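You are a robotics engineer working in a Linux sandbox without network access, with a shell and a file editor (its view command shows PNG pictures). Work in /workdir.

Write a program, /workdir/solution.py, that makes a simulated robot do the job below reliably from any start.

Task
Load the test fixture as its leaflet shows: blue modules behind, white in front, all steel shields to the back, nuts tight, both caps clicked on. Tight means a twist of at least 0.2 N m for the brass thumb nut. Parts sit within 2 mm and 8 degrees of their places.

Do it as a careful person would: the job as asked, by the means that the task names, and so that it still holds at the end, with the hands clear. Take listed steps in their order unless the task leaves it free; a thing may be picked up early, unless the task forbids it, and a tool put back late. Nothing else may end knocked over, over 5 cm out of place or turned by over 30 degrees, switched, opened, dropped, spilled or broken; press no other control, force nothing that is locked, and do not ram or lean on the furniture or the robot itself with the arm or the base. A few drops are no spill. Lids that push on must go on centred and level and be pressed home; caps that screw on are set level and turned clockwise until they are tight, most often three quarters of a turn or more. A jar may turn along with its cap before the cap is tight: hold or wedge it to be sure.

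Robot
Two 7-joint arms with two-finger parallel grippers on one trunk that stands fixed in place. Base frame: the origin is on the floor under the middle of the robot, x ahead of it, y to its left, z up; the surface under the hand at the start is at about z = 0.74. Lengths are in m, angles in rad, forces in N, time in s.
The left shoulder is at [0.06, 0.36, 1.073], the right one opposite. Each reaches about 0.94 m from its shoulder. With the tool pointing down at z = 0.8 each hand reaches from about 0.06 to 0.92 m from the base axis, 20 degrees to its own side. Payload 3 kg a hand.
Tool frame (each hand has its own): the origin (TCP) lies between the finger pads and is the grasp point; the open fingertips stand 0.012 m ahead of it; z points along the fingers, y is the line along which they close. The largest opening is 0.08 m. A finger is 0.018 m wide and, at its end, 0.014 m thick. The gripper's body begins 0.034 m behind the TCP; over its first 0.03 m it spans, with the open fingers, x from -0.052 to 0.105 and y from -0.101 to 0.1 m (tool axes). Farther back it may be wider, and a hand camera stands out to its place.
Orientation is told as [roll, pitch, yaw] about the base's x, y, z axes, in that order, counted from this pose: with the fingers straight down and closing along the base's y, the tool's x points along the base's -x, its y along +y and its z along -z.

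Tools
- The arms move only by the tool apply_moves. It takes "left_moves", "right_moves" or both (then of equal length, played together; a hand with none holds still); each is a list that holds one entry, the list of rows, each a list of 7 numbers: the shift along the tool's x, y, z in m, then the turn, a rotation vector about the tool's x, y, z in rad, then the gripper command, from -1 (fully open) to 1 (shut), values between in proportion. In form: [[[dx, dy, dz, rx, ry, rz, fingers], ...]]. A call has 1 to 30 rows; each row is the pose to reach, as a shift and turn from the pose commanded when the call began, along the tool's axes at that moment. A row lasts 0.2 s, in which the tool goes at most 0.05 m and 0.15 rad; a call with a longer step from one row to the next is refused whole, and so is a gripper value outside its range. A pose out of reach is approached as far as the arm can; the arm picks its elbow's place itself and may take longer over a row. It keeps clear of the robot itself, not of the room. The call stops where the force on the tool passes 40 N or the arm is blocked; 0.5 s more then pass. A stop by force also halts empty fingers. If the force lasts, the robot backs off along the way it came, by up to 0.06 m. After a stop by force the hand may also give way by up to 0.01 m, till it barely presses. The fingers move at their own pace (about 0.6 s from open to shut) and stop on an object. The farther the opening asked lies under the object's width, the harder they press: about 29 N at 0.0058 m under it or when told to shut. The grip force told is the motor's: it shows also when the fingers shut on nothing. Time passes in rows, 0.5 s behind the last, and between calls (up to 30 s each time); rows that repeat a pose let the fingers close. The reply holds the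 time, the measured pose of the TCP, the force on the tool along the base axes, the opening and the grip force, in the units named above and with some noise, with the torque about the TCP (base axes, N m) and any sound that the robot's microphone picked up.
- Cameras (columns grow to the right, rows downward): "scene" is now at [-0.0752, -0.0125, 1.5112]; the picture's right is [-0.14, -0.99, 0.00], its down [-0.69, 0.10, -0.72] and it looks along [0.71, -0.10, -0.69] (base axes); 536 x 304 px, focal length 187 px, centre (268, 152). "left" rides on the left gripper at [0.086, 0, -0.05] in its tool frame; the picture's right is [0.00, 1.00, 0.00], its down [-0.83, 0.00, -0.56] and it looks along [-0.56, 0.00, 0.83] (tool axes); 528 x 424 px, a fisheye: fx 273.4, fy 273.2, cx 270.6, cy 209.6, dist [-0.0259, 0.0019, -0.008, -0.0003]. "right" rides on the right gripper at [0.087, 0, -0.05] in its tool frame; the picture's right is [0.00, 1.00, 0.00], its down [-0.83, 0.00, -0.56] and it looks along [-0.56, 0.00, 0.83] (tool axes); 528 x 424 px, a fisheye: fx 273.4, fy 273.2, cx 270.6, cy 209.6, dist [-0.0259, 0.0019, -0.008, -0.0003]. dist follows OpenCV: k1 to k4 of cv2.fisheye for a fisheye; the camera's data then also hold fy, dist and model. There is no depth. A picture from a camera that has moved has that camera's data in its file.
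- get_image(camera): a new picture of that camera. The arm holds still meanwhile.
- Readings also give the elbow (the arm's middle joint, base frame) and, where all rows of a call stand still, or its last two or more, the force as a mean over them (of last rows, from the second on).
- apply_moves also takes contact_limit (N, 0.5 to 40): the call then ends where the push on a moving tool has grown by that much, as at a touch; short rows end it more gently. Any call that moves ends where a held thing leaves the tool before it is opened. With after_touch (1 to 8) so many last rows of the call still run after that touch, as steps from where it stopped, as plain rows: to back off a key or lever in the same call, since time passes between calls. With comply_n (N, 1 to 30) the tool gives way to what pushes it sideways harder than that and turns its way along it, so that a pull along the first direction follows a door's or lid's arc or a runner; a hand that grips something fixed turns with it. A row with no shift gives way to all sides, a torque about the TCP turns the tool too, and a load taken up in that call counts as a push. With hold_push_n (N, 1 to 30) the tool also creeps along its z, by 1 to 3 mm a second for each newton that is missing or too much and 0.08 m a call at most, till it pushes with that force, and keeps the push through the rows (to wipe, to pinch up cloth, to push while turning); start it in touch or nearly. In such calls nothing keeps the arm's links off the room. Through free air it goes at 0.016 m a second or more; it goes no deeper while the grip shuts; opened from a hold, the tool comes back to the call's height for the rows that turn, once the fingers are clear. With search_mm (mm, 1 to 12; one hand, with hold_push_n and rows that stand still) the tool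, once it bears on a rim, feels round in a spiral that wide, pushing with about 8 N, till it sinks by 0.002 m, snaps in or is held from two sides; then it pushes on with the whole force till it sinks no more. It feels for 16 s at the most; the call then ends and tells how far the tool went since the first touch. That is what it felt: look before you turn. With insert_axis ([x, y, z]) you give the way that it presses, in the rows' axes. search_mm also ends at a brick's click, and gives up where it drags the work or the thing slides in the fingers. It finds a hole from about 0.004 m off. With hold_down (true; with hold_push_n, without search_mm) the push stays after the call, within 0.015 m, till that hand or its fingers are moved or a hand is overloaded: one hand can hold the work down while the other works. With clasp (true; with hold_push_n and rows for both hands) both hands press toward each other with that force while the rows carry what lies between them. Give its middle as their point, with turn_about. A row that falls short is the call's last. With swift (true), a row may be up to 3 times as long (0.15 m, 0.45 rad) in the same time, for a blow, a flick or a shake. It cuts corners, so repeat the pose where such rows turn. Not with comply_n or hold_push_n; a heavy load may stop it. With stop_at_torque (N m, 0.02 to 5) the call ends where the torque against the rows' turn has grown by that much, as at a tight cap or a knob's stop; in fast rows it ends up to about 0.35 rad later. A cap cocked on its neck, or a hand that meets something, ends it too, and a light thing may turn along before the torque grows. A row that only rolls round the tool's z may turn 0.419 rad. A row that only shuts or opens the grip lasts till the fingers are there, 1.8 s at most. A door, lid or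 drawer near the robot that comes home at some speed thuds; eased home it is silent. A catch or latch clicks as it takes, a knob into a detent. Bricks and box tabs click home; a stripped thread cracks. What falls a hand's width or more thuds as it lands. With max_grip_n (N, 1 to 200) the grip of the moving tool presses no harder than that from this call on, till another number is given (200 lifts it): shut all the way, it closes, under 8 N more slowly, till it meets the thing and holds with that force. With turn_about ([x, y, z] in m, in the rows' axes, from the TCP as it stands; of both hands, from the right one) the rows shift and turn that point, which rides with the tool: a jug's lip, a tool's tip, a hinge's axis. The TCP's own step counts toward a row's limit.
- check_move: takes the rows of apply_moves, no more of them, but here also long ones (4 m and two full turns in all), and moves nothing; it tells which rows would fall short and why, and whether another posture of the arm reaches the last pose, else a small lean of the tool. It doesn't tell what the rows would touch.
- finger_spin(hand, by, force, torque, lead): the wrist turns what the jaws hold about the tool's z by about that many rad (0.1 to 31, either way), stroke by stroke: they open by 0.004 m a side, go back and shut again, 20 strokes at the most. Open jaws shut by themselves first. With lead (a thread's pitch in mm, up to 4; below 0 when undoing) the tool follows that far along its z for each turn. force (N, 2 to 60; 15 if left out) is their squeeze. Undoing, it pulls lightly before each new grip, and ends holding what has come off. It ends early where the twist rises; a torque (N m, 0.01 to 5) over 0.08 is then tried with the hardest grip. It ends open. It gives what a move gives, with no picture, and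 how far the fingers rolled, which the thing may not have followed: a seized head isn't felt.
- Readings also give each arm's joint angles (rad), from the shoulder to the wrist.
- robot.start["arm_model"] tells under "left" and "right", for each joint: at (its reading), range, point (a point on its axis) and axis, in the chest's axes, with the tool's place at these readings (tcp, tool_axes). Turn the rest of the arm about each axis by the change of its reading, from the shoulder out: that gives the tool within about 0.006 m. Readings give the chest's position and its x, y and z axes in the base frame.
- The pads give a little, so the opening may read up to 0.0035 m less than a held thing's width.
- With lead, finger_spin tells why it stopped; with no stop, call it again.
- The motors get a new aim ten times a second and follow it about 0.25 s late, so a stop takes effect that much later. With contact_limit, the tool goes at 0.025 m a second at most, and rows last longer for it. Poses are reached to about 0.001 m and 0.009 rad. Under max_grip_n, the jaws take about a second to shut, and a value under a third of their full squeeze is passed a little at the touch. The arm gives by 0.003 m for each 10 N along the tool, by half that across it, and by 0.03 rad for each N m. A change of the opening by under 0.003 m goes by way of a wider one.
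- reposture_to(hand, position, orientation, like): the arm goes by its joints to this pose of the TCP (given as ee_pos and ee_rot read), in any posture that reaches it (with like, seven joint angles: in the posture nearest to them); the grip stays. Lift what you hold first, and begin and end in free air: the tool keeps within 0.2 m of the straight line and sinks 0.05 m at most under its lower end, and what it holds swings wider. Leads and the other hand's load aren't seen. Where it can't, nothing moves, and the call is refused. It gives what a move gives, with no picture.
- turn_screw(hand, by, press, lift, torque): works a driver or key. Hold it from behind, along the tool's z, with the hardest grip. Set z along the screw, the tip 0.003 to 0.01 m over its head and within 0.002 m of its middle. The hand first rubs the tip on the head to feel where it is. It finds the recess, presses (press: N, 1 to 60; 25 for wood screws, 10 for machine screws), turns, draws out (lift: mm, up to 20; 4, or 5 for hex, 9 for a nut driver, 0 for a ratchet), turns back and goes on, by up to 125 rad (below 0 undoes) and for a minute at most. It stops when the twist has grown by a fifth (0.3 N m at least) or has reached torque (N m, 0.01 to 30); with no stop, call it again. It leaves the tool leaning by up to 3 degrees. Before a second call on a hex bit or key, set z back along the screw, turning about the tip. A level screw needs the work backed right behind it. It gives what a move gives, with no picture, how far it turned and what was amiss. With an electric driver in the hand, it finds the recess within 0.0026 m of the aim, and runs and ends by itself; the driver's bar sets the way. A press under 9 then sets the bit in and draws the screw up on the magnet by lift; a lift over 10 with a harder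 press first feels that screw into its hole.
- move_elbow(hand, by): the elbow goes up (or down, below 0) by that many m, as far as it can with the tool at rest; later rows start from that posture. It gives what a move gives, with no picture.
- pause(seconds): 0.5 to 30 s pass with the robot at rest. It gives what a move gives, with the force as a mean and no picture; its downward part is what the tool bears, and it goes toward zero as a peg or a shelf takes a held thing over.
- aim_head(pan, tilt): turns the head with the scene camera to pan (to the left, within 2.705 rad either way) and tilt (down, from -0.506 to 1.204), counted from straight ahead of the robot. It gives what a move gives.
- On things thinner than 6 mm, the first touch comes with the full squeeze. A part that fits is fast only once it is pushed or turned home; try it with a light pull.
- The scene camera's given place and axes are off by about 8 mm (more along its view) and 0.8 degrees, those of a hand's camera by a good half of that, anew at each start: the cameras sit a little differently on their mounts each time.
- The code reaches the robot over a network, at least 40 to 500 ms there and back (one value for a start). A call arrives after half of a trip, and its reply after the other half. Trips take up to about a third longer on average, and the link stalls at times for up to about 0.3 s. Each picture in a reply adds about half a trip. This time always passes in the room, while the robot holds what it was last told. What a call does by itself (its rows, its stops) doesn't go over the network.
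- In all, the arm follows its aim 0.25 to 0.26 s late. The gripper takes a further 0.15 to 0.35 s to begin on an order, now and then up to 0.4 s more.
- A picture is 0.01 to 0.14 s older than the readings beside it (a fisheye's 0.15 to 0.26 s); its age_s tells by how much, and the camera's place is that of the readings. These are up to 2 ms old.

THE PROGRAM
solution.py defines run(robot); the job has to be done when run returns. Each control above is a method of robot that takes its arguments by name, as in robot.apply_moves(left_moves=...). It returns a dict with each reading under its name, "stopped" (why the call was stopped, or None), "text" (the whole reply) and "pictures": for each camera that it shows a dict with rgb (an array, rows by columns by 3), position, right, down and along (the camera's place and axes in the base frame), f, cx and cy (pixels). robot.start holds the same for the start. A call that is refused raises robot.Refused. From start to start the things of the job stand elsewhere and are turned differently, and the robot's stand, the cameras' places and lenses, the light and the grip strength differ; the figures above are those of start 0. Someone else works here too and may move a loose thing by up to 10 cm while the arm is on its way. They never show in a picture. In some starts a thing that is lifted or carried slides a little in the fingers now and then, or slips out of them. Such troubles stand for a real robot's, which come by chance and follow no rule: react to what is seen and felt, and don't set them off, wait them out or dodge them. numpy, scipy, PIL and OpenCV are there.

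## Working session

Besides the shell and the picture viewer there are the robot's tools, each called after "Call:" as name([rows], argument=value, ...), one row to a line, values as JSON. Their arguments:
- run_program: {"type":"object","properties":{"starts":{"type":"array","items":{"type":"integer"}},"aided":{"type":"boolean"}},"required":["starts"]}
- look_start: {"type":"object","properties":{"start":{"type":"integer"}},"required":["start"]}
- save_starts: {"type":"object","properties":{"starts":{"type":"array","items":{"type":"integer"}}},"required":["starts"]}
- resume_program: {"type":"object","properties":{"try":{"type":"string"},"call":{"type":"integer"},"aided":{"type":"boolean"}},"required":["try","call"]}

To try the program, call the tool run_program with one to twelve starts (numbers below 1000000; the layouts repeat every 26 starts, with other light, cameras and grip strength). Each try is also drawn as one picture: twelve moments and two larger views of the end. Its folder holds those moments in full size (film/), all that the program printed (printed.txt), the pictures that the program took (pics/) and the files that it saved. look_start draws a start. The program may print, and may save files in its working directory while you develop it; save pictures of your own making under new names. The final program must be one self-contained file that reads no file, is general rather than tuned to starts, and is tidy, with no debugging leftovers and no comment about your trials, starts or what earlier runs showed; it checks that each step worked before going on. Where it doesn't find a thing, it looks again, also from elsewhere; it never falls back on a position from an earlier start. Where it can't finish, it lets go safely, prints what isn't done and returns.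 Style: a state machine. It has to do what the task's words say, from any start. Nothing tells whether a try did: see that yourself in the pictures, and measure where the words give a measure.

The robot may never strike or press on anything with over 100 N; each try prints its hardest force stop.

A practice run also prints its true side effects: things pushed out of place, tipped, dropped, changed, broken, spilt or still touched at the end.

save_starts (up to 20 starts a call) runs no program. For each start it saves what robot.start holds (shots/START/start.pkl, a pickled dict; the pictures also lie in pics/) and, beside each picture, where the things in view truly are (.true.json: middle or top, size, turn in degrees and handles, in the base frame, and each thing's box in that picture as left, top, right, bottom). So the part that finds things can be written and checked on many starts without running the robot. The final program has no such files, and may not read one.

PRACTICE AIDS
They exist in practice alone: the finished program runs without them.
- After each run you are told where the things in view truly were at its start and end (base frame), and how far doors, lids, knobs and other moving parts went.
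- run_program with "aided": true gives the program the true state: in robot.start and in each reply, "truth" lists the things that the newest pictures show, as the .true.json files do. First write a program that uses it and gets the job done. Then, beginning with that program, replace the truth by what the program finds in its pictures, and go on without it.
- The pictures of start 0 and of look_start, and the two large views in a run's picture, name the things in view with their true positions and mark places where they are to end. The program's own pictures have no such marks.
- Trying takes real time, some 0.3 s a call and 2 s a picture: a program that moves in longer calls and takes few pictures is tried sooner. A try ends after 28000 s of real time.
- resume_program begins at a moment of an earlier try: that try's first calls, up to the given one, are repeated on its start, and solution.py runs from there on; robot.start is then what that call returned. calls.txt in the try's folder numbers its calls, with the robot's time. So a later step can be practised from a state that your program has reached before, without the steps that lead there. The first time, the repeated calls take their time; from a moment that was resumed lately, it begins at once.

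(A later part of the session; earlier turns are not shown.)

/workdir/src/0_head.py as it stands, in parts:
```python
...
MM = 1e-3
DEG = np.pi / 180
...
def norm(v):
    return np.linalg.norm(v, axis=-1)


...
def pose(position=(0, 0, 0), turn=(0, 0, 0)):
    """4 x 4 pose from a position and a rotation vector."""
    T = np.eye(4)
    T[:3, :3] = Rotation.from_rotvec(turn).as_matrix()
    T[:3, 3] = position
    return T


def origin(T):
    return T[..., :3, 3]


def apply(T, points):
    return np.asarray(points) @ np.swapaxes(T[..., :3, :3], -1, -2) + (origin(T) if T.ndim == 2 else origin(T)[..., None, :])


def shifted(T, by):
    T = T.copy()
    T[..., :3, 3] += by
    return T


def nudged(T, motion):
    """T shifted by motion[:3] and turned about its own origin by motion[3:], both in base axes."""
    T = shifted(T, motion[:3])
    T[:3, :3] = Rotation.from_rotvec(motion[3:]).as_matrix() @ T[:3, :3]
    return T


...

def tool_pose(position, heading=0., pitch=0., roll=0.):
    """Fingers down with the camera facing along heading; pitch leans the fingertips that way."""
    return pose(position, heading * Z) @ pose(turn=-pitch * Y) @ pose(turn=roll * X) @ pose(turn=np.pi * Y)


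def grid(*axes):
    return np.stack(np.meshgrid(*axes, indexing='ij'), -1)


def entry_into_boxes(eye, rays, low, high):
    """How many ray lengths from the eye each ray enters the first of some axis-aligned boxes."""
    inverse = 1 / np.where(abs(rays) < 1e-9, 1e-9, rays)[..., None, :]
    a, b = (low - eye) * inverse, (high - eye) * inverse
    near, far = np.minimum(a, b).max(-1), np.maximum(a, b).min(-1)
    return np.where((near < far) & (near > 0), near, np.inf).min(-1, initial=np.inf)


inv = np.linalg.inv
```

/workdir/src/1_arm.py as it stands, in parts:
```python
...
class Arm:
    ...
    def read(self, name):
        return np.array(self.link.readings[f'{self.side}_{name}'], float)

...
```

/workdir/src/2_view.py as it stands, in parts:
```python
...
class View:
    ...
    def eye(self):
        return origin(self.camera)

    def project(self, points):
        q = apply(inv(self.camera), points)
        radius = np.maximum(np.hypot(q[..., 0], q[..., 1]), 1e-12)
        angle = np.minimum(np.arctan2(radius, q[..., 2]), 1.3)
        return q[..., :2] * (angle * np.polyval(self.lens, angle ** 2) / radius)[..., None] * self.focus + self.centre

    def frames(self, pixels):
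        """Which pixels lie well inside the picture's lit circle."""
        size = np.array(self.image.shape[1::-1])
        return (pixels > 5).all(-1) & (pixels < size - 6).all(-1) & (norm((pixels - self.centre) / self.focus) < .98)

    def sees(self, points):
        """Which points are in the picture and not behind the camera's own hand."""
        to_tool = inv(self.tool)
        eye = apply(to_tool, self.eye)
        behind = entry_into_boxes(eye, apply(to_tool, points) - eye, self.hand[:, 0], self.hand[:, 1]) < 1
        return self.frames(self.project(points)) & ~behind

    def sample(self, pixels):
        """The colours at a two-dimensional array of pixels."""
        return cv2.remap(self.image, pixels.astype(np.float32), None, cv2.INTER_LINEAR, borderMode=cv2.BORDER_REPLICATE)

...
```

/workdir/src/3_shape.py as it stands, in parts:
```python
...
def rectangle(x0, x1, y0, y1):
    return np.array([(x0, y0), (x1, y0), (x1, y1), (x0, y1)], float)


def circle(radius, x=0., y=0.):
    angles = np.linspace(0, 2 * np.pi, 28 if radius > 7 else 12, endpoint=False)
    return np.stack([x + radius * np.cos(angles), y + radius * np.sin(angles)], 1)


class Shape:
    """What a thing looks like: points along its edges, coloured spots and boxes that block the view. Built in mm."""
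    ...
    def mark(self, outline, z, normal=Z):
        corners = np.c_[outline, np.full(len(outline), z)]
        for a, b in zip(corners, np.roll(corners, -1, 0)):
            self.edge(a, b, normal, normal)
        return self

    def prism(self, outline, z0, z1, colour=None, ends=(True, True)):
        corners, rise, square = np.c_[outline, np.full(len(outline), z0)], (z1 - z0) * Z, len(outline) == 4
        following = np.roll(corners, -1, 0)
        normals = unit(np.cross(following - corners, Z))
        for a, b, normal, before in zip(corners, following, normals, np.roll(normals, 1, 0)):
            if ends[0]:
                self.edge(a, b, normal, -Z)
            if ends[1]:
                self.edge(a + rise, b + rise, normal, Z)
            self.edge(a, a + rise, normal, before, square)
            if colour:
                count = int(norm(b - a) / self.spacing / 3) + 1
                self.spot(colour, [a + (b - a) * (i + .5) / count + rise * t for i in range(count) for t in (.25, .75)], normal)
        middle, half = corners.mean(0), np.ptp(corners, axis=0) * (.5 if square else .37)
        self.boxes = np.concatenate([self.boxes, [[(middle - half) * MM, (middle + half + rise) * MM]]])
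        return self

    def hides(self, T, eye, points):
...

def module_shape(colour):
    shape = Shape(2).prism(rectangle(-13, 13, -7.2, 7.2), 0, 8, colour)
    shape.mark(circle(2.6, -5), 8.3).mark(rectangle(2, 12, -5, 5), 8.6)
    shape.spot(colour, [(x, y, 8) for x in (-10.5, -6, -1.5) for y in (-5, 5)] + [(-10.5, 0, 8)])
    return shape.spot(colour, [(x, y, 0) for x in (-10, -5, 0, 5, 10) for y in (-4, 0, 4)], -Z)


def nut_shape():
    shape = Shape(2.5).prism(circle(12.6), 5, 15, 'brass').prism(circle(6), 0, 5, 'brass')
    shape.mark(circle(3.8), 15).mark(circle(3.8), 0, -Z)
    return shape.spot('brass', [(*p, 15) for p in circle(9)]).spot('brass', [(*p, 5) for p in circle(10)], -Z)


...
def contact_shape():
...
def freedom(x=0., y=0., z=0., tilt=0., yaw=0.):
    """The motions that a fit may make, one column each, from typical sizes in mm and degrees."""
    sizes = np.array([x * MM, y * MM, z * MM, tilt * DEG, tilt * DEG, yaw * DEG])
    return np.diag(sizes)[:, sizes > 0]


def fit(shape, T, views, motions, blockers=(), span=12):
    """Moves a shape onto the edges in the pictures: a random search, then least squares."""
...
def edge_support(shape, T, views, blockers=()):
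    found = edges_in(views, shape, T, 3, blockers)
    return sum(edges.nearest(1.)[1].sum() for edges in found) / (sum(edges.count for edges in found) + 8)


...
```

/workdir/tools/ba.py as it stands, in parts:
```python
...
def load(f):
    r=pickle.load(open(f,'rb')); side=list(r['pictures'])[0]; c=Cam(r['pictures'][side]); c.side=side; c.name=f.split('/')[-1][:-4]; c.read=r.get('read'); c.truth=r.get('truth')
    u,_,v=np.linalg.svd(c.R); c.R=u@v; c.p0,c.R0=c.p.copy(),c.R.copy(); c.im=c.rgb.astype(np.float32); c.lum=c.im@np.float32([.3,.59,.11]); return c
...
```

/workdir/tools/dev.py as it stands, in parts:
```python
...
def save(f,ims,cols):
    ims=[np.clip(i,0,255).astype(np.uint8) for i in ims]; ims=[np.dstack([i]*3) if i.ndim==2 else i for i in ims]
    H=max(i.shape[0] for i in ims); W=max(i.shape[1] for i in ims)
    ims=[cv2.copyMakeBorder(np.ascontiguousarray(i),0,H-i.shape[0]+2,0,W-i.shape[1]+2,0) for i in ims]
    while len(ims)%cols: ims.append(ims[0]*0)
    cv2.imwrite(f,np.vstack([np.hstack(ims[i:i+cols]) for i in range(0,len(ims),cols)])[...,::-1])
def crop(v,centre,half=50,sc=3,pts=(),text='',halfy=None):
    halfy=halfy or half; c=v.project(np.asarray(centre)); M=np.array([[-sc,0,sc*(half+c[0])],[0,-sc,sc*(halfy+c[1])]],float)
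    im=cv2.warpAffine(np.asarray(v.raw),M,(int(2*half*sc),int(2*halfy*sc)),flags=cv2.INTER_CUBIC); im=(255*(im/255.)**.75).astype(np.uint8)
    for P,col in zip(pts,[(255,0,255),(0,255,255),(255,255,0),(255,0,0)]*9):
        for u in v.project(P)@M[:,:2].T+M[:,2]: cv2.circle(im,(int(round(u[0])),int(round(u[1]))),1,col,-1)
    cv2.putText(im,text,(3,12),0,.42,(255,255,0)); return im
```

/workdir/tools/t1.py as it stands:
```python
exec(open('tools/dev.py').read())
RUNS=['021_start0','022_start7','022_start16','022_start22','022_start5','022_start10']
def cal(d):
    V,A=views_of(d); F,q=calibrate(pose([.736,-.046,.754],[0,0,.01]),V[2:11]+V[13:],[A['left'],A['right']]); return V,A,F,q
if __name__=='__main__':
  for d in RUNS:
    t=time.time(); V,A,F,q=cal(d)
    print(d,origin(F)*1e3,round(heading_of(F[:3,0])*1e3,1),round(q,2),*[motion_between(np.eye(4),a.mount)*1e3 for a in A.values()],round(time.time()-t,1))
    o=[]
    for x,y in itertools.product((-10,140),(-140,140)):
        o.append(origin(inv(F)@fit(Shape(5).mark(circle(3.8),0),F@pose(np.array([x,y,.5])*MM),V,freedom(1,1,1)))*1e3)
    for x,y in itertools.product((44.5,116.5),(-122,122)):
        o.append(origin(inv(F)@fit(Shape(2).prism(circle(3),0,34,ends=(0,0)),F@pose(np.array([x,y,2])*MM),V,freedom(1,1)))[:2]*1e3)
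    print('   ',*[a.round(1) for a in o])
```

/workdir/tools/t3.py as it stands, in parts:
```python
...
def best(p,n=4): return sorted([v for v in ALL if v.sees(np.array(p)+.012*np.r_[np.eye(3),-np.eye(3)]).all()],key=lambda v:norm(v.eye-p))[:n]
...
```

View /workdir/start0/pics/000_scene.png

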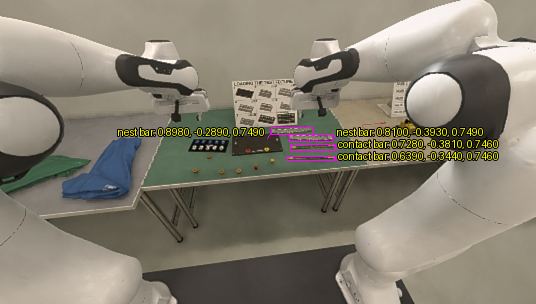

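```bash
cd /workdir && cat solution.py | tail -80; ls runs/021_start0 runs/021_start0/pics | head -60; ls shots | head -40; cat tools/kin.py
```

```text
        """Which points are in the picture and not behind the camera's own hand."""
        to_tool = inv(self.tool)
        eye = apply(to_tool, self.eye)
        behind = entry_into_boxes(eye, apply(to_tool, points) - eye, self.hand[:, 0], self.hand[:, 1]) < 1
        return self.frames(self.project(points)) & ~behind

    def sample(self, pixels):
        """The colours at a two-dimensional array of pixels."""
        return cv2.remap(self.image, pixels.astype(np.float32), None, cv2.INTER_LINEAR, borderMode=cv2.BORDER_REPLICATE)

    def likeness(self, colour, points):
        """From 0 to 1, how much a two-dimensional array of points has the named colour."""
        return likeness(colour, self.sample(self.project(points)) * self.arm.balance)


TABLE_COLOUR = np.array([88., 116., 94.])


def likeness(colour, rgb):
    def above(value, limit, margin):
        return np.clip(.5 + (value - limit) / (2 * margin), 0, 1)

    r, g, b = np.moveaxis(np.log(rgb + 6), -1, 0)
    warm, cold, light = r - g, b - g, rgb.mean(-1)
    if colour == 'table':
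        return above(-warm, .13, .04) * above(warm, -.5, .06) * above(-abs(cold + .18), -.2, .05) * above(light, 38, 8)
    if colour == 'green':
        return above(-warm, .42, .12) * above(-cold, .15, .1)
    if colour == 'red':
        return above(warm, .65, .15)
    if colour == 'yellow':
        return above(-cold, .75, .3) * above(-abs(warm - .15), -.22, .06)
    if colour == 'brass':
        return np.maximum(above(-cold, .33, .1) * above(-abs(warm - .22), -.3, .06), above(light, 215, 15) * above(r - b, .15, .05))
    if colour == 'blue':
        return above(b - r, .4, .15) * above(cold, .15, .1)
    if colour == 'pale':
        return above(warm, -.12, .04) * above(b - r, -.4, .08) * above(r - b, -.25, .08) * above(light, 68, 18)
    if colour == 'dark':
        return above(-light, -85, 25) * above(warm, -.16, .05) * above(b - r, -.6, .1) * above(r - b, -.4, .1)
    raise ValueError(colour)

def run(robot):
    np.set_printoptions(precision=1,suppress=True,linewidth=200)
    link = Link(robot); a = Arm(link, 'right'); c = np.array([.745, -.0505, .754])
    for d, h, p, r in ((.17, 0, 22, 0), (.15, 45, 0, 0), (.16, -45, 25, 0), (.16, -100, 15, 0)):
        T = a.viewpoint(c, d, -h * DEG, p * DEG); a.move(T); o = [motion_between(T, a.pose) * 1e3]
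        for k in range(4):
            link.call('pause', seconds=.5); o.append(motion_between(T, a.pose) * 1e3)
        print('pause', *[x[:3] for x in o], o[0][3:], o[-1][3:])
    for d, h, p, r in ((.17, 0, 22, 0), (.15, 45, 0, 0), (.16, -45, 25, 0), (.16, -100, 15, 0), (.17, 0, 22, 0)):
        T = a.viewpoint(c, d, -h * DEG, p * DEG); a.move(T, rest=4); o = [motion_between(T, a.pose) * 1e3]
        for k in range(3):
            link.call('pause', seconds=.5); o.append(motion_between(T, a.pose) * 1e3)
        print('rest4', *[x[:3] for x in o], o[0][3:], o[-1][3:])
    for ax in (X, Y, Z):
        o = []
        for k in range(10):
            a.follow([shifted(T, ax * k * .0003)] * 4, free=False); o.append(motion_between(T, a.pose)[:3] * 1e3)
        print(*o)


# ---- development wrapper
import pickle as _pk, sys as _sys, time as _time
class _Rec:
    def __init__(s, robot):
        s._r = robot; s.Refused = robot.Refused; s._f = open('replies.pkl', 'wb'); s.n = 0
        s.start = robot.start if 'left_ee_pos' in robot.start else robot.pause(seconds=.5)
        _pk.dump(('start', {}, dict(s.start)), s._f); s.last = s.start
    def __getattr__(s, name):
        def f(**kw):
            r = getattr(s._r, name)(**kw); s.n += 1; s.last = r
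            _pk.dump((name, kw, dict(r)), s._f); s._f.flush(); return r
        return f
_run = run
def run(robot):
    global REC
    REC = _Rec(robot); out = _sys.stdout; _sys.stdout = open('log.txt', 'w', buffering=1)
    try: _run(REC)
    finally: print('cpu', round(_time.process_time()), 'calls', REC.n); _sys.stdout = out
runs/021_start0:
calls.txt
film
film.png
log.txt
pics
printed.txt
replies.pkl
solution.py

runs/021_start0/pics:
000_left.json
000_left.png
000_right.json
000_right.png
000_scene.json
000_scene.png
003_right.json
003_right.png
006_right.json
006_right.png
008_right.json
008_right.png
011_right.json
011_right.png
013_right.json
013_right.png
016_right.json
016_right.png
019_right.json
019_right.png
021_right.json
021_right.png
024_right.json
024_right.png
026_right.json
026_right.png
030_right.json
030_right.png
034_left.json
034_left.png
036_left.json
036_left.png
039_left.json
039_left.png
041_left.json
041_left.png
044_left.json
044_left.png
046_left.json
046_left.png
049_left.json
049_left.png
051_left.json
051_left.png
054_left.json
054_left.png
056_left.json
056_left.png
060_left.json
0
1
10
11
12
13
14
15
16
17
18
19
2
20
21
22
23
24
25
3
4
5
6
7
8
9
from base import *
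from scipy.optimize import least_squares
M=pickle.load(open('/workdir/shots/0/start.pkl','rb'))['arm_model']
def fk(side,q,all=False):
    m=M[side]; R=np.eye(3); t=np.array([0,0,1.073]); pts=[]
    for i in range(7):
        a=np.array(m['axis'][i]); a=a/np.linalg.norm(a); p=np.array(m['point'][i])
        Q=Rot.from_rotvec(a*(q[i]-m['at'][i])).as_matrix()
        pts.append(R@p+t)
        t=t+R@(p-Q@p); R=R@Q
    o=(R@np.array(m['tcp'])+t, R@np.array(m['tool_axes']).T)
    return o+(pts,) if all else o
def slack(side,p,R):
    sh=np.array([.06,.36 if side=='left' else -.36,1.073])
    z=R[:,2]; a=np.array(p)-.207*z-sh
    h=a@z; r=np.linalg.norm(a-h*z)
    return .7194-np.hypot(h,r-.088)
```

```bash
cd /workdir && cat > tools/t4.py <<'E'
__name__='x'; exec(open('tools/t1.py').read())
ims=[]
for d in ['021_start0','022_start16']:
    V,A,F,q=cal(d)
    P=grid(np.arange(1.06,.52,-.0012),np.arange(.58,-.68,-.0012),[.745])[:,:,0]
    acc=0;W=0
    for v in V[:4]+V[11:15]:
        s=v.sees(P); sight=v.eye-P; w=s*(sight[...,2]/norm(sight)**3)**6
        acc=acc+v.sample(v.project(P))*w[...,None]; W=W+w
    ims.append(255*(acc/(W[...,None]+1e-9)/255)**.8)
save('view/a.png',ims,1)
E
python3 tools/t4.py
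```

```text
(no output)
```

View /workdir/view/a.png

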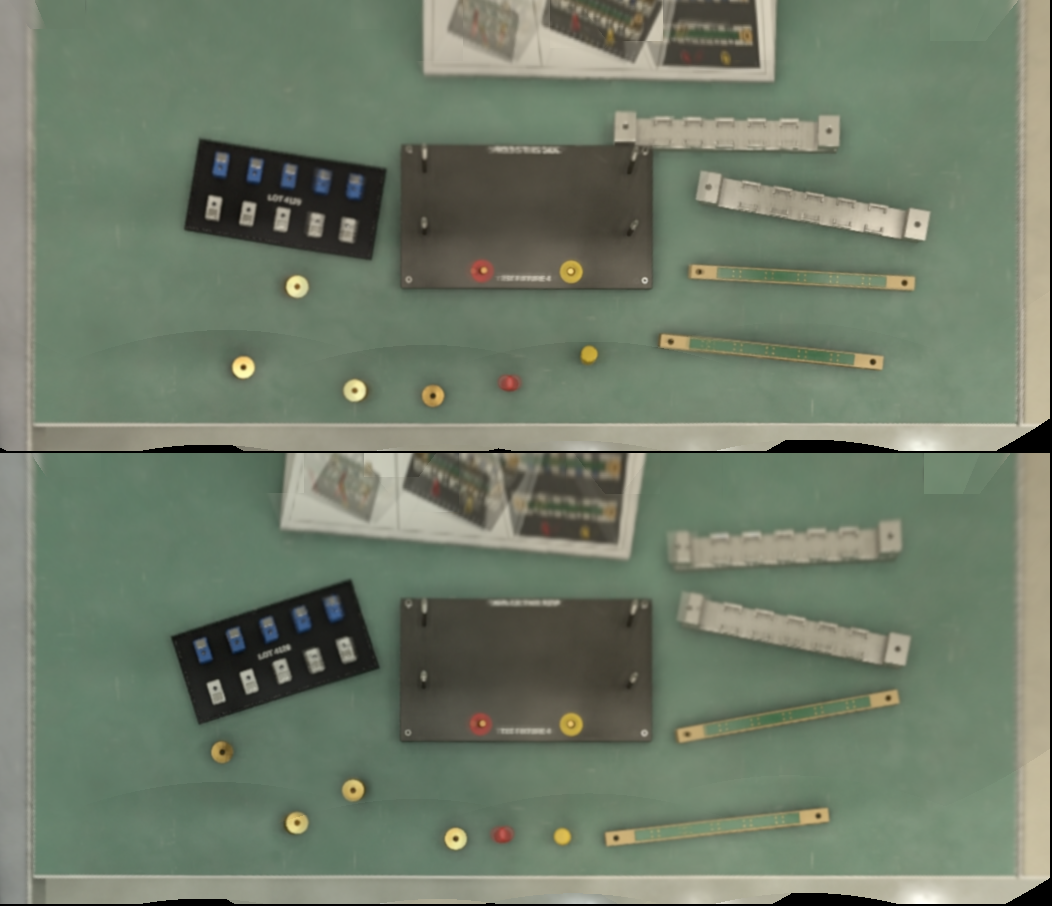

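```bash
cd /workdir && for r in 013_start1 014_start1 015_start1; do echo "== $r"; awk '/^def run/{f=1} f' runs/$r/solution.py | head -60; done; wc -l tools/base2.py; tail -60 tools/base2.py
```

```text
== 013_start1
def run(robot):
    sys.stdout = open('log.txt', 'w', buffering=1)
    r = Arm(robot, 'right'); l = Arm(robot, 'left')
    for at, X, pitch in [([.81, -.39], XB, 16), ([.9, -.29], XF, 22)]:
        t = tr(r, 'nest', at); Y = Rz(D(t['yaw'] + 90)); R = rot(0, -D(pitch))
        p = np.array(t['centre']) + Y @ [-.001, -.122, 0]; p[2] = .763
        r.go(p + .06 * Z, Y @ R, w=.036); r.fine(p + .02 * Z); r.go(p, step=.004, contact_limit=4)
        r.grip(0); pg, Rg = r.meas(); t = tr(r, 'nest', at)
        off = Y.T @ (pg - (np.array(t['centre']) + Y @ [0, -.122, 0])); off[1] = 0; off[2] = pg[2] - .74
        r.go(p + .07 * Z, step=.01)
        q = np.array([X, YC - .122, ZP]) + off
        r.go(q + .058 * Z, R, step=.02); r.fine(q + .047 * Z); r.show('above'); tr(r, 'nest', [X, YC])
        r.go(q - .0005 * Z, step=.003); r.show('in'); tr(r, 'nest', [X, YC])
        r.grip(.034); r.go(q + .07 * Z); tr(r, 'nest', [X, YC])
    r.go([.62, -.35, .9], rot()); l.r = r.r
    def move(a, name, at, to, yaw, pitch, tag, flip=0):
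        t = tr(a, name, at); y0 = (t['yaw'] + 180) % 180 - 90; R = rot(D(y0), -D(pitch))
        dz = .0015 + .012 * np.cos(D(pitch)) + .009 * np.sin(D(pitch))
        p = np.array(t['centre']); p[2] = t['foot_top_z'][0] + dz
        a.go([p[0], p[1], .83], R, w=.026); a.fine(p + .015 * Z); a.pic(tag + 'a'); a.go(p, step=.004, contact_limit=4)
        a.grip(0); a.show('shut'); pg, Rg = a.meas(); t = tr(a, name, at)
        off = Rz(D(y0)).T @ (pg - t['centre']); off[1] = 0; off[2] = pg[2] - t['foot_top_z'][0]
        a.go([p[0], p[1], .825], step=.02); q = np.array(to) + Rz(D(yaw)) @ off
        a.go([q[0], q[1], .825], rot(D(yaw), -D(pitch))); a.fine(q + .007 * Z); a.show('above'); tr(a, name); a.pic(tag + 'b')
        a.go(q - .002 * Z, step=.002, contact_limit=4); a.show('in'); tr(a, name)
        a.grip(.024); a.go([q[0], q[1], .83]); tr(a, name)
    S = [.735, .045, ZP]
    move(l, 'blue', [.82, .2], [XB, YC + .076, ZP + .008], 0, 28, 'm0')
    for k, pitch in ((1, 30), (0, 24)):
        l.r = robot.pause(seconds=.5)
        move(l, 'blue', [.82, .2], S, 0, 12, 's%d' % k); l.go([.7, .3, .9]); r.r = l.r
        move(r, 'blue', S, [XB, YC + .038 * k, ZP + .008], 0, pitch, 'm%d' % (2 - k)); r.go([.7, -.3, .9])
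    l.r = r.r
    move(l, 'white', [.77, .2], S, -180, 0, 'w0'); l.go([.7, .3, .9], rot(D(-90))); l.go(R=rot()); r.r = l.r
    move(r, 'white', S, [XF, YC, ZP + .008], 0, 10, 'w1'); r.go([.7, -.3, .9])
    for at, X, th in [([.74, -.38], XB, 10), ([.67, -.28], XF, 0)]:
        s = .095 if th else .019
        t = tr(r, 'contact', at); Y = Rz(D(t['yaw'] + 90)); R = Rot.from_euler('y', -D(th)).as_matrix() @ rot(D(90))
        p = np.array(t['centre']) + Y @ [0, -s, 0]; p[2] = .7535 + .022 * np.sin(D(th)); p[:2] -= (Y @ R)[:2, 2] * .009
        r.go(p + .06 * Z, Y @ R, w=.026); r.fine(p + .02 * Z); r.go(p, step=.004, contact_limit=4)
        r.grip(0); r.show('shut'); pg, Rg = r.meas(); t = tr(r, 'contact', at)
        off = Y.T @ (pg - t['centre']); off[2] = pg[2] - .74; off[0] = -R[0, 2] * .009
        r.go(p + .07 * Z, step=.01)
        q = np.array([X, YC, ZP + .017]) + off
        r.go(q + .04 * Z, R, step=.02); r.fine(q + .03 * Z); r.show('above'); tr(r, 'contact', [X, YC]); r.pic('c%d' % th)
        for h in (.02, .01, -.002):
            r.go(q + h * Z, step=.003, contact_limit=8); r.show(h); tr(r, 'contact', [X, YC])
        r.grip(.024); r.go(q + .07 * Z); tr(r, 'contact', [X, YC])
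    r.go(*viewpose([.8, -.07, .77], .18, 20, 56), w=.08, hold=1); r.pic('done')
    r.go([.62, -.35, .9], rot())
== 014_start1
def run(robot):
    sys.stdout = open('log.txt', 'w', buffering=1)
    l = Arm(robot, 'left')
    l.go([.62, .15, .9], rot(), w=.05); l.pic('n0'); l.r = robot.pause(seconds=.5)
    print([(t['name'], t['centre']) for t in l.r['truth'] if 'nut' in t['name'] or 'cap' in t['name']])
    t = tr(l, 'nut', [.656, .146]); p = np.array(t['centre']); p[2] = .7545
    l.go(p + .05 * Z, w=.04); l.fine(p + .02 * Z); l.pic('n1'); l.go(p, step=.004, contact_limit=4); l.grip(0); l.show('shut'); tr(l, 'nut')
    l.go(p + .08 * Z, step=.02); l.pic('n2')
    q = np.array([XF, YC + .122, .795 + .0145])
    l.go(q + .02 * Z); l.fine(q + .004 * Z); l.show('above'); tr(l, 'nut'); l.pic('n3')
    l.go(q - .012 * Z, step=.001, contact_limit=3); l.show('touch'); tr(l, 'nut'); l.pic('n4')
    for k in range(4):
        l.r = robot.finger_spin(hand='left', by=20, lead=1.0, torque=.3, force=15); l.n = 0
        print(l.r['text'][:900]); l.show('spin'); tr(l, 'nut')
    l.p, l.R = l.meas(); l.g = 0
    l.go(l.p + .05 * Z); l.pic('n5')
== 015_start1
def run(robot):
    sys.stdout = open('log.txt', 'w', buffering=1)
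    l = Arm(robot, 'left'); P = D(22)
    l.go([.66, .2, .9], rot(), w=.05); l.pic('n0'); l.r = robot.pause(seconds=.5)
    t = tr(l, 'nut', [.7, .207]); p = np.array(t['centre']); p[2] = .7565
    off = np.array([-.001, 0, 0])
    l.go(p + .05 * Z, rot(0, -P), w=.04); l.fine(p + off + .02 * Z); l.pic('n1'); l.go(p + off, step=.004, contact_limit=4); l.grip(0); l.show('shut'); tr(l, 'nut')
    l.go(p + .08 * Z, step=.02); l.pic('n2'); l.r = robot.pause(seconds=.5); l.show('up'); tr(l, 'nut')
    q = np.array([XB, YC + .122, .795 + .0165])
    l.go(q + off + .02 * Z); l.fine(q + off + .004 * Z); l.show('above'); tr(l, 'nut'); l.pic('n3')
    for h in (.002, .004, .006, .008, .009):
        l.go(q + off - h * Z, step=.001, hold=3); l.show('down %s' % h); print(l.r['left_mean force']); tr(l, 'nut')
    l.grip(.034); l.show('open'); tr(l, 'nut'); l.pic('n4')
    c = q - .007 * Z; A, B = D(22), D(-62)
    arc(l, c, off, 0, A, P, 0)
    for k in range(40):
        l.grip(0, max_grip_n=12)
        arc(l, c, off, A, B, P, -.001 * (A - B) / 2 / np.pi, stop_at_torque=.12); c = c - .001 * (A - B) / 2 / np.pi * Z
        l.show('turn %d' % k); tr(l, 'nut'); stop = l.r['stopped']; y = l.r['left_ee_rot'][2]
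        l.grip(.033); arc(l, c, off, y, A, P, 0)
        if stop: break
    for k in range(2):
        l.grip(0, max_grip_n=200); l.r = robot.pause(seconds=.5); l.show('shut')
        arc(l, c, off, A, A - .9, P, 0, turn=.0301, stop_at_torque=.32); l.show('tight'); tr(l, 'nut'); y = l.r['left_ee_rot'][2]; print(y - A)
        l.r = robot.pause(seconds=.5); l.show('hold')
        l.grip(.033); arc(l, c, off, y, A + .001, P, 0)
    l.go(l.p + .05 * Z); l.pic('n5')
103 tools/base2.py
        p, R = s.meas()
        print(tag, k[0], 't', r['time_s'], 'p', r[k + '_ee_pos'], 'e', ((p - s.p) * 1e3).round(1), (Rot.from_matrix(R @ s.R.T).as_rotvec() * 1e3).round(0), 'F', r[k + '_wrist_force'], 'T', r[k + '_wrist_torque'], 'w', r[k + '_width'], 'g', r[k + '_grip_force'], r['stopped'] or '', {a: b for a, b in r.items() if not a.startswith(('left', 'right', 'chest', 'head', 'text', 'pict', 'truth', 'time', 'stopped'))} or '')
    def rows(s, rows, **kw):
        s.r = s.robot.apply_moves(**{s.side + '_moves': [[[float(x) for x in r] for r in rows]]}, **kw)
        return s.r
    n = 0
    def go(s, p=None, R=None, w=None, step=.04, turn=.12, hold=0, **kw):
        p = s.p if p is None else np.array(p, float); R = s.R if R is None else R
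        if w is not None: s.g = 1 - 2 * w / .08
        p0, Q = s.c if s.n else s.meas()
        rv = Rot.from_matrix(Q.T @ R).as_rotvec(); d = Q.T @ (p - p0)
        n = max(1, int(np.ceil(max(np.linalg.norm(d) / step, np.linalg.norm(rv) / turn))))
        if n + hold > 30:
            s.go((p0 + p) / 2, Q @ Rot.from_rotvec(rv / 2).as_matrix(), w, step, turn, 0, **kw)
            if s.r['stopped']: return s.r
            return s.go(p, R, w, step, turn, hold, **kw)
        s.p, s.R = p, R
        s.rows([[*(d * i / n), *(rv * i / n), s.g] for i in list(range(1, n + 1)) + [n] * hold], **kw)
        pm, Rm = s.meas(); e = Rot.from_matrix(R.T @ Rm).as_rotvec()
        if s.r['stopped'] or 'hold_push_n' in kw or 'comply_n' in kw or np.linalg.norm(pm - p) > .002 or np.linalg.norm(e) > .015: s.n = 0
        else:
            s.n += 1; k = 1 / (s.n + 1); s.c = p + k * (pm - p), R @ Rot.from_rotvec(k * e).as_matrix()
        return s.r
    def fine(s, p, R=None):
        s.go(p, R)
        for k in range(3):
            pm, Rm = s.meas(); d = pm - s.p; e = Rot.from_matrix(Rm @ s.R.T).as_rotvec()
            d *= abs(d) > .0006; e *= abs(e) > .0055
            if not d.any() and not e.any(): break
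            if s.n: s.c = s.p + .6 * d, Rot.from_rotvec(.6 * e).as_matrix() @ s.R
            s.go()
    def grip(s, w, n=2, **kw):
        s.g = 1 - 2 * w / .08
        return s.rows([[0] * 6 + [s.g]] * n, **kw)
    def pic(s, name):
        r = dict(s.robot.get_image(camera=s.side))
        r['read'] = {a: b for a, b in s.r.items() if a not in ('pictures', 'truth')}
        pickle.dump(r, open(name + '.pkl', 'wb'))
        s.truth = r.get('truth')
        return Cam(r['pictures'][s.side])
def viewpose(target, dist, yaw=0., down=56., roll=0.):
    R = rot(np.radians(yaw), -np.radians(55.7 - down), np.radians(roll))
    along = R @ np.array([-.5629, 0, .8265])
    return np.array(target) - dist * along - R @ np.array([.087, 0, -.05]), R
D = np.radians
def Rz(a): return Rot.from_euler('z', a).as_matrix()
def near(T, name, p):
    return min((t for t in T if name in t['name']), key=lambda t: np.linalg.norm(np.array(t['centre'])[:2] - np.array(p)[:2]))
def tr(a, name, p=None):
    t = near(a.r['truth'], name, a.p if p is None else p); print('      TRUE', t['centre'], t['yaw'], t['tilt'], t['foot_top_z'], t['size']); return t
XF, XB, YC, ZP = .7773, .8498, -.0503, .754
Z = np.array([0, 0, 1.])
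import sys
def arc(a, c, off, y0, y1, pitch, dz, turn=.14, **kw):
    p0, Q = a.c if a.n else a.meas()
    n = int(np.ceil(abs(y1 - y0) / turn)); rows = []
    for i in range(1, n + 1):
        y = y0 + (y1 - y0) * i / n; p = c + Rz(y) @ off + dz * i / n * Z; R = rot(y, -pitch)
        rows.append([*(Q.T @ (p - p0)), *Rot.from_matrix(Q.T @ R).as_rotvec(), a.g])
    a.rows(rows, **kw); a.p, a.R = p, R; a.n = 0
```

```bash
cd /workdir && python3 - <<'E'
import json,glob
for f in sorted(glob.glob('shots/0/pics/*true.json'))[2:]:
    d=json.load(open(f)); 
    for t in (d if isinstance(d,list) else d.get('things',d)): print(str(t)[:210])
E
```

```text
{'name': 'nest bar', 'centre': [0.898, -0.289, 0.749], 'size': [0.268, 0.034, 0.017], 'yaw': -91.0, 'tilt': 0, 'foot_top_z': [0.74, 0.757], 'box': [271, 127, 312, 134]}
{'name': 'contact bar', 'centre': [0.728, -0.381, 0.746], 'size': [0.268, 0.016, 0.011], 'yaw': -93.0, 'tilt': 0, 'foot_top_z': [0.74, 0.751], 'box': [290, 144, 334, 150]}
{'name': 'blue sensor module', 'centre': [0.86, 0.316, 0.748], 'size': [0.015, 0.026, 0.009], 'yaw': -99.0, 'tilt': 0, 'foot_top_z': [0.744, 0.753]}
{'name': 'blue sensor module', 'centre': [0.854, 0.275, 0.748], 'size': [0.015, 0.026, 0.009], 'yaw': -99.0, 'tilt': 0, 'foot_top_z': [0.744, 0.753]}
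{'name': 'blue sensor module', 'centre': [0.847, 0.235, 0.748], 'size': [0.015, 0.026, 0.009], 'yaw': -99.0, 'tilt': 0, 'foot_top_z': [0.744, 0.753]}
{'name': 'blue sensor module', 'centre': [0.84, 0.195, 0.748], 'size': [0.015, 0.026, 0.009], 'yaw': -99.0, 'tilt': 0, 'foot_top_z': [0.744, 0.753]}
{'name': 'blue sensor module', 'centre': [0.834, 0.154, 0.748], 'size': [0.015, 0.026, 0.009], 'yaw': -99.0, 'tilt': 0, 'foot_top_z': [0.744, 0.753]}
{'name': 'nest bar', 'centre': [0.81, -0.393, 0.749], 'size': [0.268, 0.034, 0.017], 'yaw': -100.0, 'tilt': 0, 'foot_top_z': [0.74, 0.757], 'box': [289, 134, 332, 141]}
{'name': 'contact bar', 'centre': [0.639, -0.344, 0.746], 'size': [0.268, 0.016, 0.011], 'yaw': -96.0, 'tilt': 0, 'foot_top_z': [0.74, 0.751], 'box': [287, 156, 334, 160]}
{'name': 'white sensor module', 'centre': [0.809, 0.324, 0.748], 'size': [0.015, 0.026, 0.009], 'yaw': 81.0, 'tilt': 0, 'foot_top_z': [0.744, 0.753]}
{'name': 'white sensor module', 'centre': [0.802, 0.284, 0.748], 'size': [0.015, 0.026, 0.009], 'yaw': 81.0, 'tilt': 0, 'foot_top_z': [0.744, 0.753]}
{'name': 'white sensor module', 'centre': [0.796, 0.244, 0.748], 'size': [0.015, 0.026, 0.009], 'yaw': 81.0, 'tilt': 0, 'foot_top_z': [0.744, 0.753]}
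{'name': 'white sensor module', 'centre': [0.789, 0.203, 0.748], 'size': [0.015, 0.026, 0.009], 'yaw': 81.0, 'tilt': 0, 'foot_top_z': [0.744, 0.753]}
{'name': 'white sensor module', 'centre': [0.782, 0.163, 0.748], 'size': [0.015, 0.026, 0.009], 'yaw': 81.0, 'tilt': 0, 'foot_top_z': [0.744, 0.753]}
{'name': 'brass thumb nut', 'centre': [0.618, 0.29, 0.747], 'size': [0.026, 0.025, 0.015], 'yaw': -90.0, 'tilt': 0, 'foot_top_z': [0.74, 0.755]}
{'name': 'brass thumb nut', 'centre': [0.591, 0.151, 0.747], 'size': [0.026, 0.025, 0.015], 'yaw': -123.0, 'tilt': 0, 'foot_top_z': [0.74, 0.755]}
```

```bash
cd /workdir && cat runs/023_start10/log.txt | cut -c1-230; python3 - <<'E'
import json,glob,numpy as np
for s in range(26):
    o={}
    for f in sorted(glob.glob('shots/%d/pics/*true.json'%s)):
        d=json.load(open(f)); 
        for t in (d if isinstance(d,list) else d.get('things',d)):
            if not any(k in t['name'] for k in ('module','bar','nut','cap')) or 'tray' in t['name']: o[t['name']]=(t.get('centre'),t.get('size'),t.get('yaw'))
    if s<4: print(s,o)
E
```

```text
pause [-0.9 -0.6  1.1] [-0.9 -0.6  1. ] [-0.9 -0.6  1. ] [-0.9 -0.6  1.1] [-0.9 -0.6  1.1] [-1.9  4.  -0.7] [-1.9  4.  -0.7]
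pause [-0.9  1.  -0.3] [-0.8  1.  -0.3] [-0.8  1.  -0.3] [-0.8  1.  -0.3] [-0.8  1.  -0.3] [-1.4  1.4 -2.6] [0.  0.  0.4]
pause [-0.4  0.7 -0.4] [-0.3  0.5  0. ] [-0.3  0.5  0. ] [-0.3  0.5  0. ] [-0.3  0.5 -0.1] [ 3.9 -1.3  7.5] [ 4.5 -0.7  4.9]
pause [-1.1  0.1 -0.4] [-0.8 -0.2  0.1] [-0.8 -0.2  0. ] [-0.8 -0.2  0. ] [-0.8 -0.2  0. ] [1.7 3.2 0.5] [ 1.8  2.3 -0.8]
rest4 [ 0.7  0.1 -0.3] [ 0.6  0.1 -0.3] [ 0.7  0.1 -0.3] [ 0.6  0.1 -0.3] [ 1.9 -0.   3.7] [ 1.9 -0.   3.7]
rest4 [-0.2 -0.3 -0.1] [-0.2 -0.3  0. ] [-0.2 -0.3  0. ] [-0.2 -0.3  0. ] [-2.8 -0.   2.4] [-2.8 -0.   2.4]
rest4 [-0.1  0.4  0.3] [-0.1  0.4  0.4] [-0.1  0.4  0.3] [-0.1  0.4  0.3] [-0.2  0.2 -3.4] [-0.2  0.2 -3.4]
rest4 [-0.4  0.1  0.1] [-0.4  0.1  0.2] [-0.4  0.1  0.2] [-0.4  0.1  0.2] [ 0.5 -1.9  4.2] [ 0.5 -1.9  4.2]
rest4 [-0.2  0.6  0.4] [-0.2  0.6  0.4] [-0.2  0.6  0.4] [-0.2  0.6  0.4] [3.7 1.  1.5] [3.7 1.  1.5]
[-0.3 -0.2 -0.4] [ 0.3  0.  -0.1] [ 0.3 -0.1 -0.2] [ 0.3 -0.1 -0.2] [ 1.3 -0.2 -0.5] [ 1.3 -0.2 -0.5] [ 1.3 -0.2 -0.5] [ 1.8 -0.1 -0.3] [ 1.8 -0.1 -0.3] [ 2.8 -0.2 -0.3]
[-0.1 -0.1 -0.4] [-0.2 -0.1 -0.4] [-0.2 -0.1 -0.4] [-0.2 -0.1 -0.4] [-0.1  1.  -0.2] [-0.1  1.  -0.2] [-0.3  1.9 -0.3] [-0.2  1.9 -0.3] [-0.2  1.8 -0.2] [-0.2  1.8 -0.3]
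[-0.1 -0.1 -0.2] [-0.1 -0.1 -0.3] [-0.1 -0.1 -0.3] [-0.2 -0.3  0.7] [-0.2 -0.3  0.7] [-0.1  0.   1.8] [-0.1  0.   1.9] [-0.1  0.   1.9] [-0.1  0.   1.9] [0.  0.  2.7]
cpu 1 calls 72
0 {}
1 {}
2 {}
3 {}
```

```bash
cd /workdir && python3 - <<'E'
import re
p='src/0_head.py'; s=open(p).read()
s=s.replace('''    """T shifted by motion[:3] and turned about its own origin by motion[3:], both in base axes."""
    T = shifted(T, motion[:3])
    T[:3, :3] = Rotation.from_rotvec(motion[3:]).as_matrix() @ T[:3, :3]
    return T
''','''    """T shifted by motion[:3] and turned about its own origin by motion[3:], both in base axes."""
    return pose(origin(T) + motion[..., :3], motion[..., 3:]) @ shifted(T, -origin(T))
''')
s=s.replace('''    """4 x 4 pose from a position and a rotation vector."""
    T = np.eye(4)
    T[:3, :3] = Rotation.from_rotvec(turn).as_matrix()
    T[:3, 3] = position
    return T
''','''    """4 x 4 poses from positions and rotation vectors."""
    position, turn = np.broadcast_arrays(position, turn)
    T = np.zeros((*turn.shape[:-1], 4, 4))
    T[..., :3, :3] = Rotation.from_rotvec(turn.reshape(-1, 3).astype(float)).as_matrix().reshape(*turn.shape, 3)
    T[..., :3, 3], T[..., 3, 3] = position, 1
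    return T
''')
s=s.replace('''def shifted(T, by):
    T = T.copy()
    T[..., :3, 3] += by
    return T
''','''def shifted(T, by):
    shift = np.zeros((*np.shape(by)[:-1], 4, 4))
    shift[..., :3, 3] = by
    return T + shift
''')
s=s.replace('''def tool_pose(''','''def tilt_of(T):
    return np.arccos(np.clip(T[..., 2, 2], -1, 1))


def turns(degrees):
    """Poses turned about the vertical."""
    return pose(turn=np.array(degrees)[..., None] * DEG * Z)


def tool_pose(''')
s=s.replace('''    inverse = 1 / np.where(abs(rays) < 1e-9, 1e-9, rays)[..., None, :]
''','''    eye, inverse = eye[..., None, :], 1 / np.where(abs(rays) < 1e-9, 1e-9, rays)[..., None, :]
''')
s=s.replace('''def entry_into_boxes(''','''def fill_boxes(boxes, spacing):
    """Points throughout some axis-aligned boxes, each given by its low and high corner."""
    blocks = [grid(*[np.linspace(a, b, int((b - a) / spacing) + 2) for a, b in box.T]) for box in boxes]
    return np.concatenate([block.reshape(-1, 3) for block in blocks])


def entry_into_boxes(''')
open(p,'w').write(s)

p='src/2_view.py'; s=open(p).read()
s=s.replace('''    def sample(self''','''    def uncovered(self, things):
        """A mask of the pixels that show neither the hand nor any of the things, each a shape with its pose."""
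        mask = self.frames(grid(*map(np.arange, self.image.shape[:2]))[..., ::-1]).astype(np.uint8)
        for boxes, T in [(self.hand, self.tool)] + [(shape.boxes, T) for shape, T in things]:
            for box in boxes:
                pixels = self.project(apply(T, fill_boxes([box], .04)))
                if (norm((pixels - self.centre) / self.focus) < 1.1).any():
                    cv2.fillConvexPoly(mask, cv2.convexHull(pixels.round().astype(np.int32)), 0)
        return cv2.erode(mask, np.ones((7, 7))).astype(np.float32)

    def sample(self''')
open(p,'w').write(s)

p='src/3_shape.py'; s=open(p).read()
s=s.replace('''        middle, half = corners.mean(0), np.ptp(corners, axis=0) * (.5 if square else .37)
        self.boxes = np.concatenate([self.boxes, [[(middle - half) * MM, (middle + half + rise) * MM]]])
        return self
''','''        for share in [(.5, .5, 0)] if square else [(.36, .36, 0), (.48, .18, 0), (.18, .48, 0)]:
            middle, half = corners.mean(0), np.ptp(corners, axis=0) * share
            self.box(middle - half, middle + half + rise)
        return self

    def box(self, low, high):
        self.boxes = np.concatenate([self.boxes, np.array([[low, high]]) * MM])
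        return self
''')
s=s.replace("prism(circle(12.6), 5, 15, 'brass')","prism(circle(12.9), 5, 15, 'brass')").replace("shape.mark(circle(3.8), 15).mark(circle(3.8), 0, -Z)","shape.mark(circle(3.3), 15).mark(circle(3.3), 0, -Z)")
s=s.replace('''def module_shape''','''def leaflet_shape():
    """The room that the leaflet takes up as it leans back from its foot."""
    shape, steps = Shape(10), [0, 3, 7, 12, 20, 30, 45, 65, 90, 130]
    for front, back in zip(steps, steps[1:]):
        shape.box((front, -213, 0), (140, 213, back * np.tan(66 * DEG)))
    return shape


def module_shape''')
open(p,'w').write(s)
E
cat > tools/t5.py <<'E'
__name__='x'; exec(open('tools/t3.py').read().split('ims=[]')[0])
def sc(name,sh,T,c,fr=freedom(.5,.5,1.5)):
    vs=best(c,6); U=fit(sh,T,vs,fr); print(name,origin(inv(T)@U)*1e3,round(edge_support(sh,U,vs),2))
T=pose([.728,-.381,.74],-3*DEG*Z); c=apply(T,[0,.11,.007]); T=fit(contact_shape(),T,best(c,5)+V[:2],freedom(3,3,0,0,1),span=20)
for r in (3,3.3,3.6,3.9): sc(('hole',r),Shape(1).mark(circle(r,0,122),10),T,c)
for w in (5.5,6,6.5,7): sc(('pcb',w),Shape(2).mark(rectangle(-w,w,-100,100),10),T,c)
for h in (8,9,10,11): sc(('bar',h),Shape(2).prism(rectangle(-8,8,-134,134),0,h),T,c)
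ims=[crop(v,apply(T,[0,.1,.005]),70,3.5,halfy=50) for v in best(c,4)]
T=pose([.618,.29,.74]); c=origin(T); T=fit(nut_shape(),T,best(c,6),freedom(3,3))
for r in (3,3.3,3.6,3.9): sc(('hole',r),Shape(1).mark(circle(r),15),T,c)
for r in (12,12.5,13,13.5): sc(('top',r),Shape(2).mark(circle(r),15),T,c)
for z in (3,4,5,6,7): sc(('head',z),Shape(2).prism(circle(12.8),z,15),T,c)
ims+=[crop(v,c+.007*Z,70,3.5,halfy=50) for v in best(c,2)]
save('view/a.png',ims,3)
E
python3 tools/t5.py
```

```text
[732.73 -50.49 753.33] -0.00021956647571800373 0.7030861100157656
('hole', 3) [-0.5   0.4  -1.52] 0.55
('hole', 3.3) [-0.4   0.52 -1.34] 0.72
('hole', 3.6) [-0.36  0.56 -1.28] 0.8
('hole', 3.9) [-0.37  0.6  -1.34] 0.72
('pcb', 5.5) [ 1.    0.8  -0.88] 0.54
('pcb', 6) [ 0.39  0.72 -1.01] 0.64
('pcb', 6.5) [ 0.06  0.8  -1.03] 0.79
('pcb', 7) [-0.51  0.41  0.35] 0.79
('bar', 8) [-0.09  0.39  0.15] 0.65
('bar', 9) [-0.08  0.36 -0.58] 0.67
('bar', 10) [-0.05  0.25 -1.27] 0.65
('bar', 11) [-0.02  0.14 -2.04] 0.61
('hole', 3) [ 0.47  0.94 -1.95] 0.71
('hole', 3.3) [ 0.36  0.52 -1.7 ] 0.67
('hole', 3.6) [ 0.38  0.24 -1.52] 0.62
('hole', 3.9) [ 0.5   0.24 -1.58] 0.55
('top', 12) [ 0.43  0.75 -1.72] 0.58
('top', 12.5) [ 0.58  0.56 -1.62] 0.69
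('top', 13) [ 0.69  0.62 -1.73] 0.62
('top', 13.5) [ 0.84 -0.12 -1.36] 0.43
('head', 3) [ 0.87  0.65 -1.71] 0.56
('head', 4) [ 0.74  0.67 -1.6 ] 0.6
('head', 5) [ 0.68  0.68 -1.73] 0.62
('head', 6) [ 0.62  0.64 -1.8 ] 0.6
('head', 7) [ 0.56  0.61 -1.75] 0.58
```

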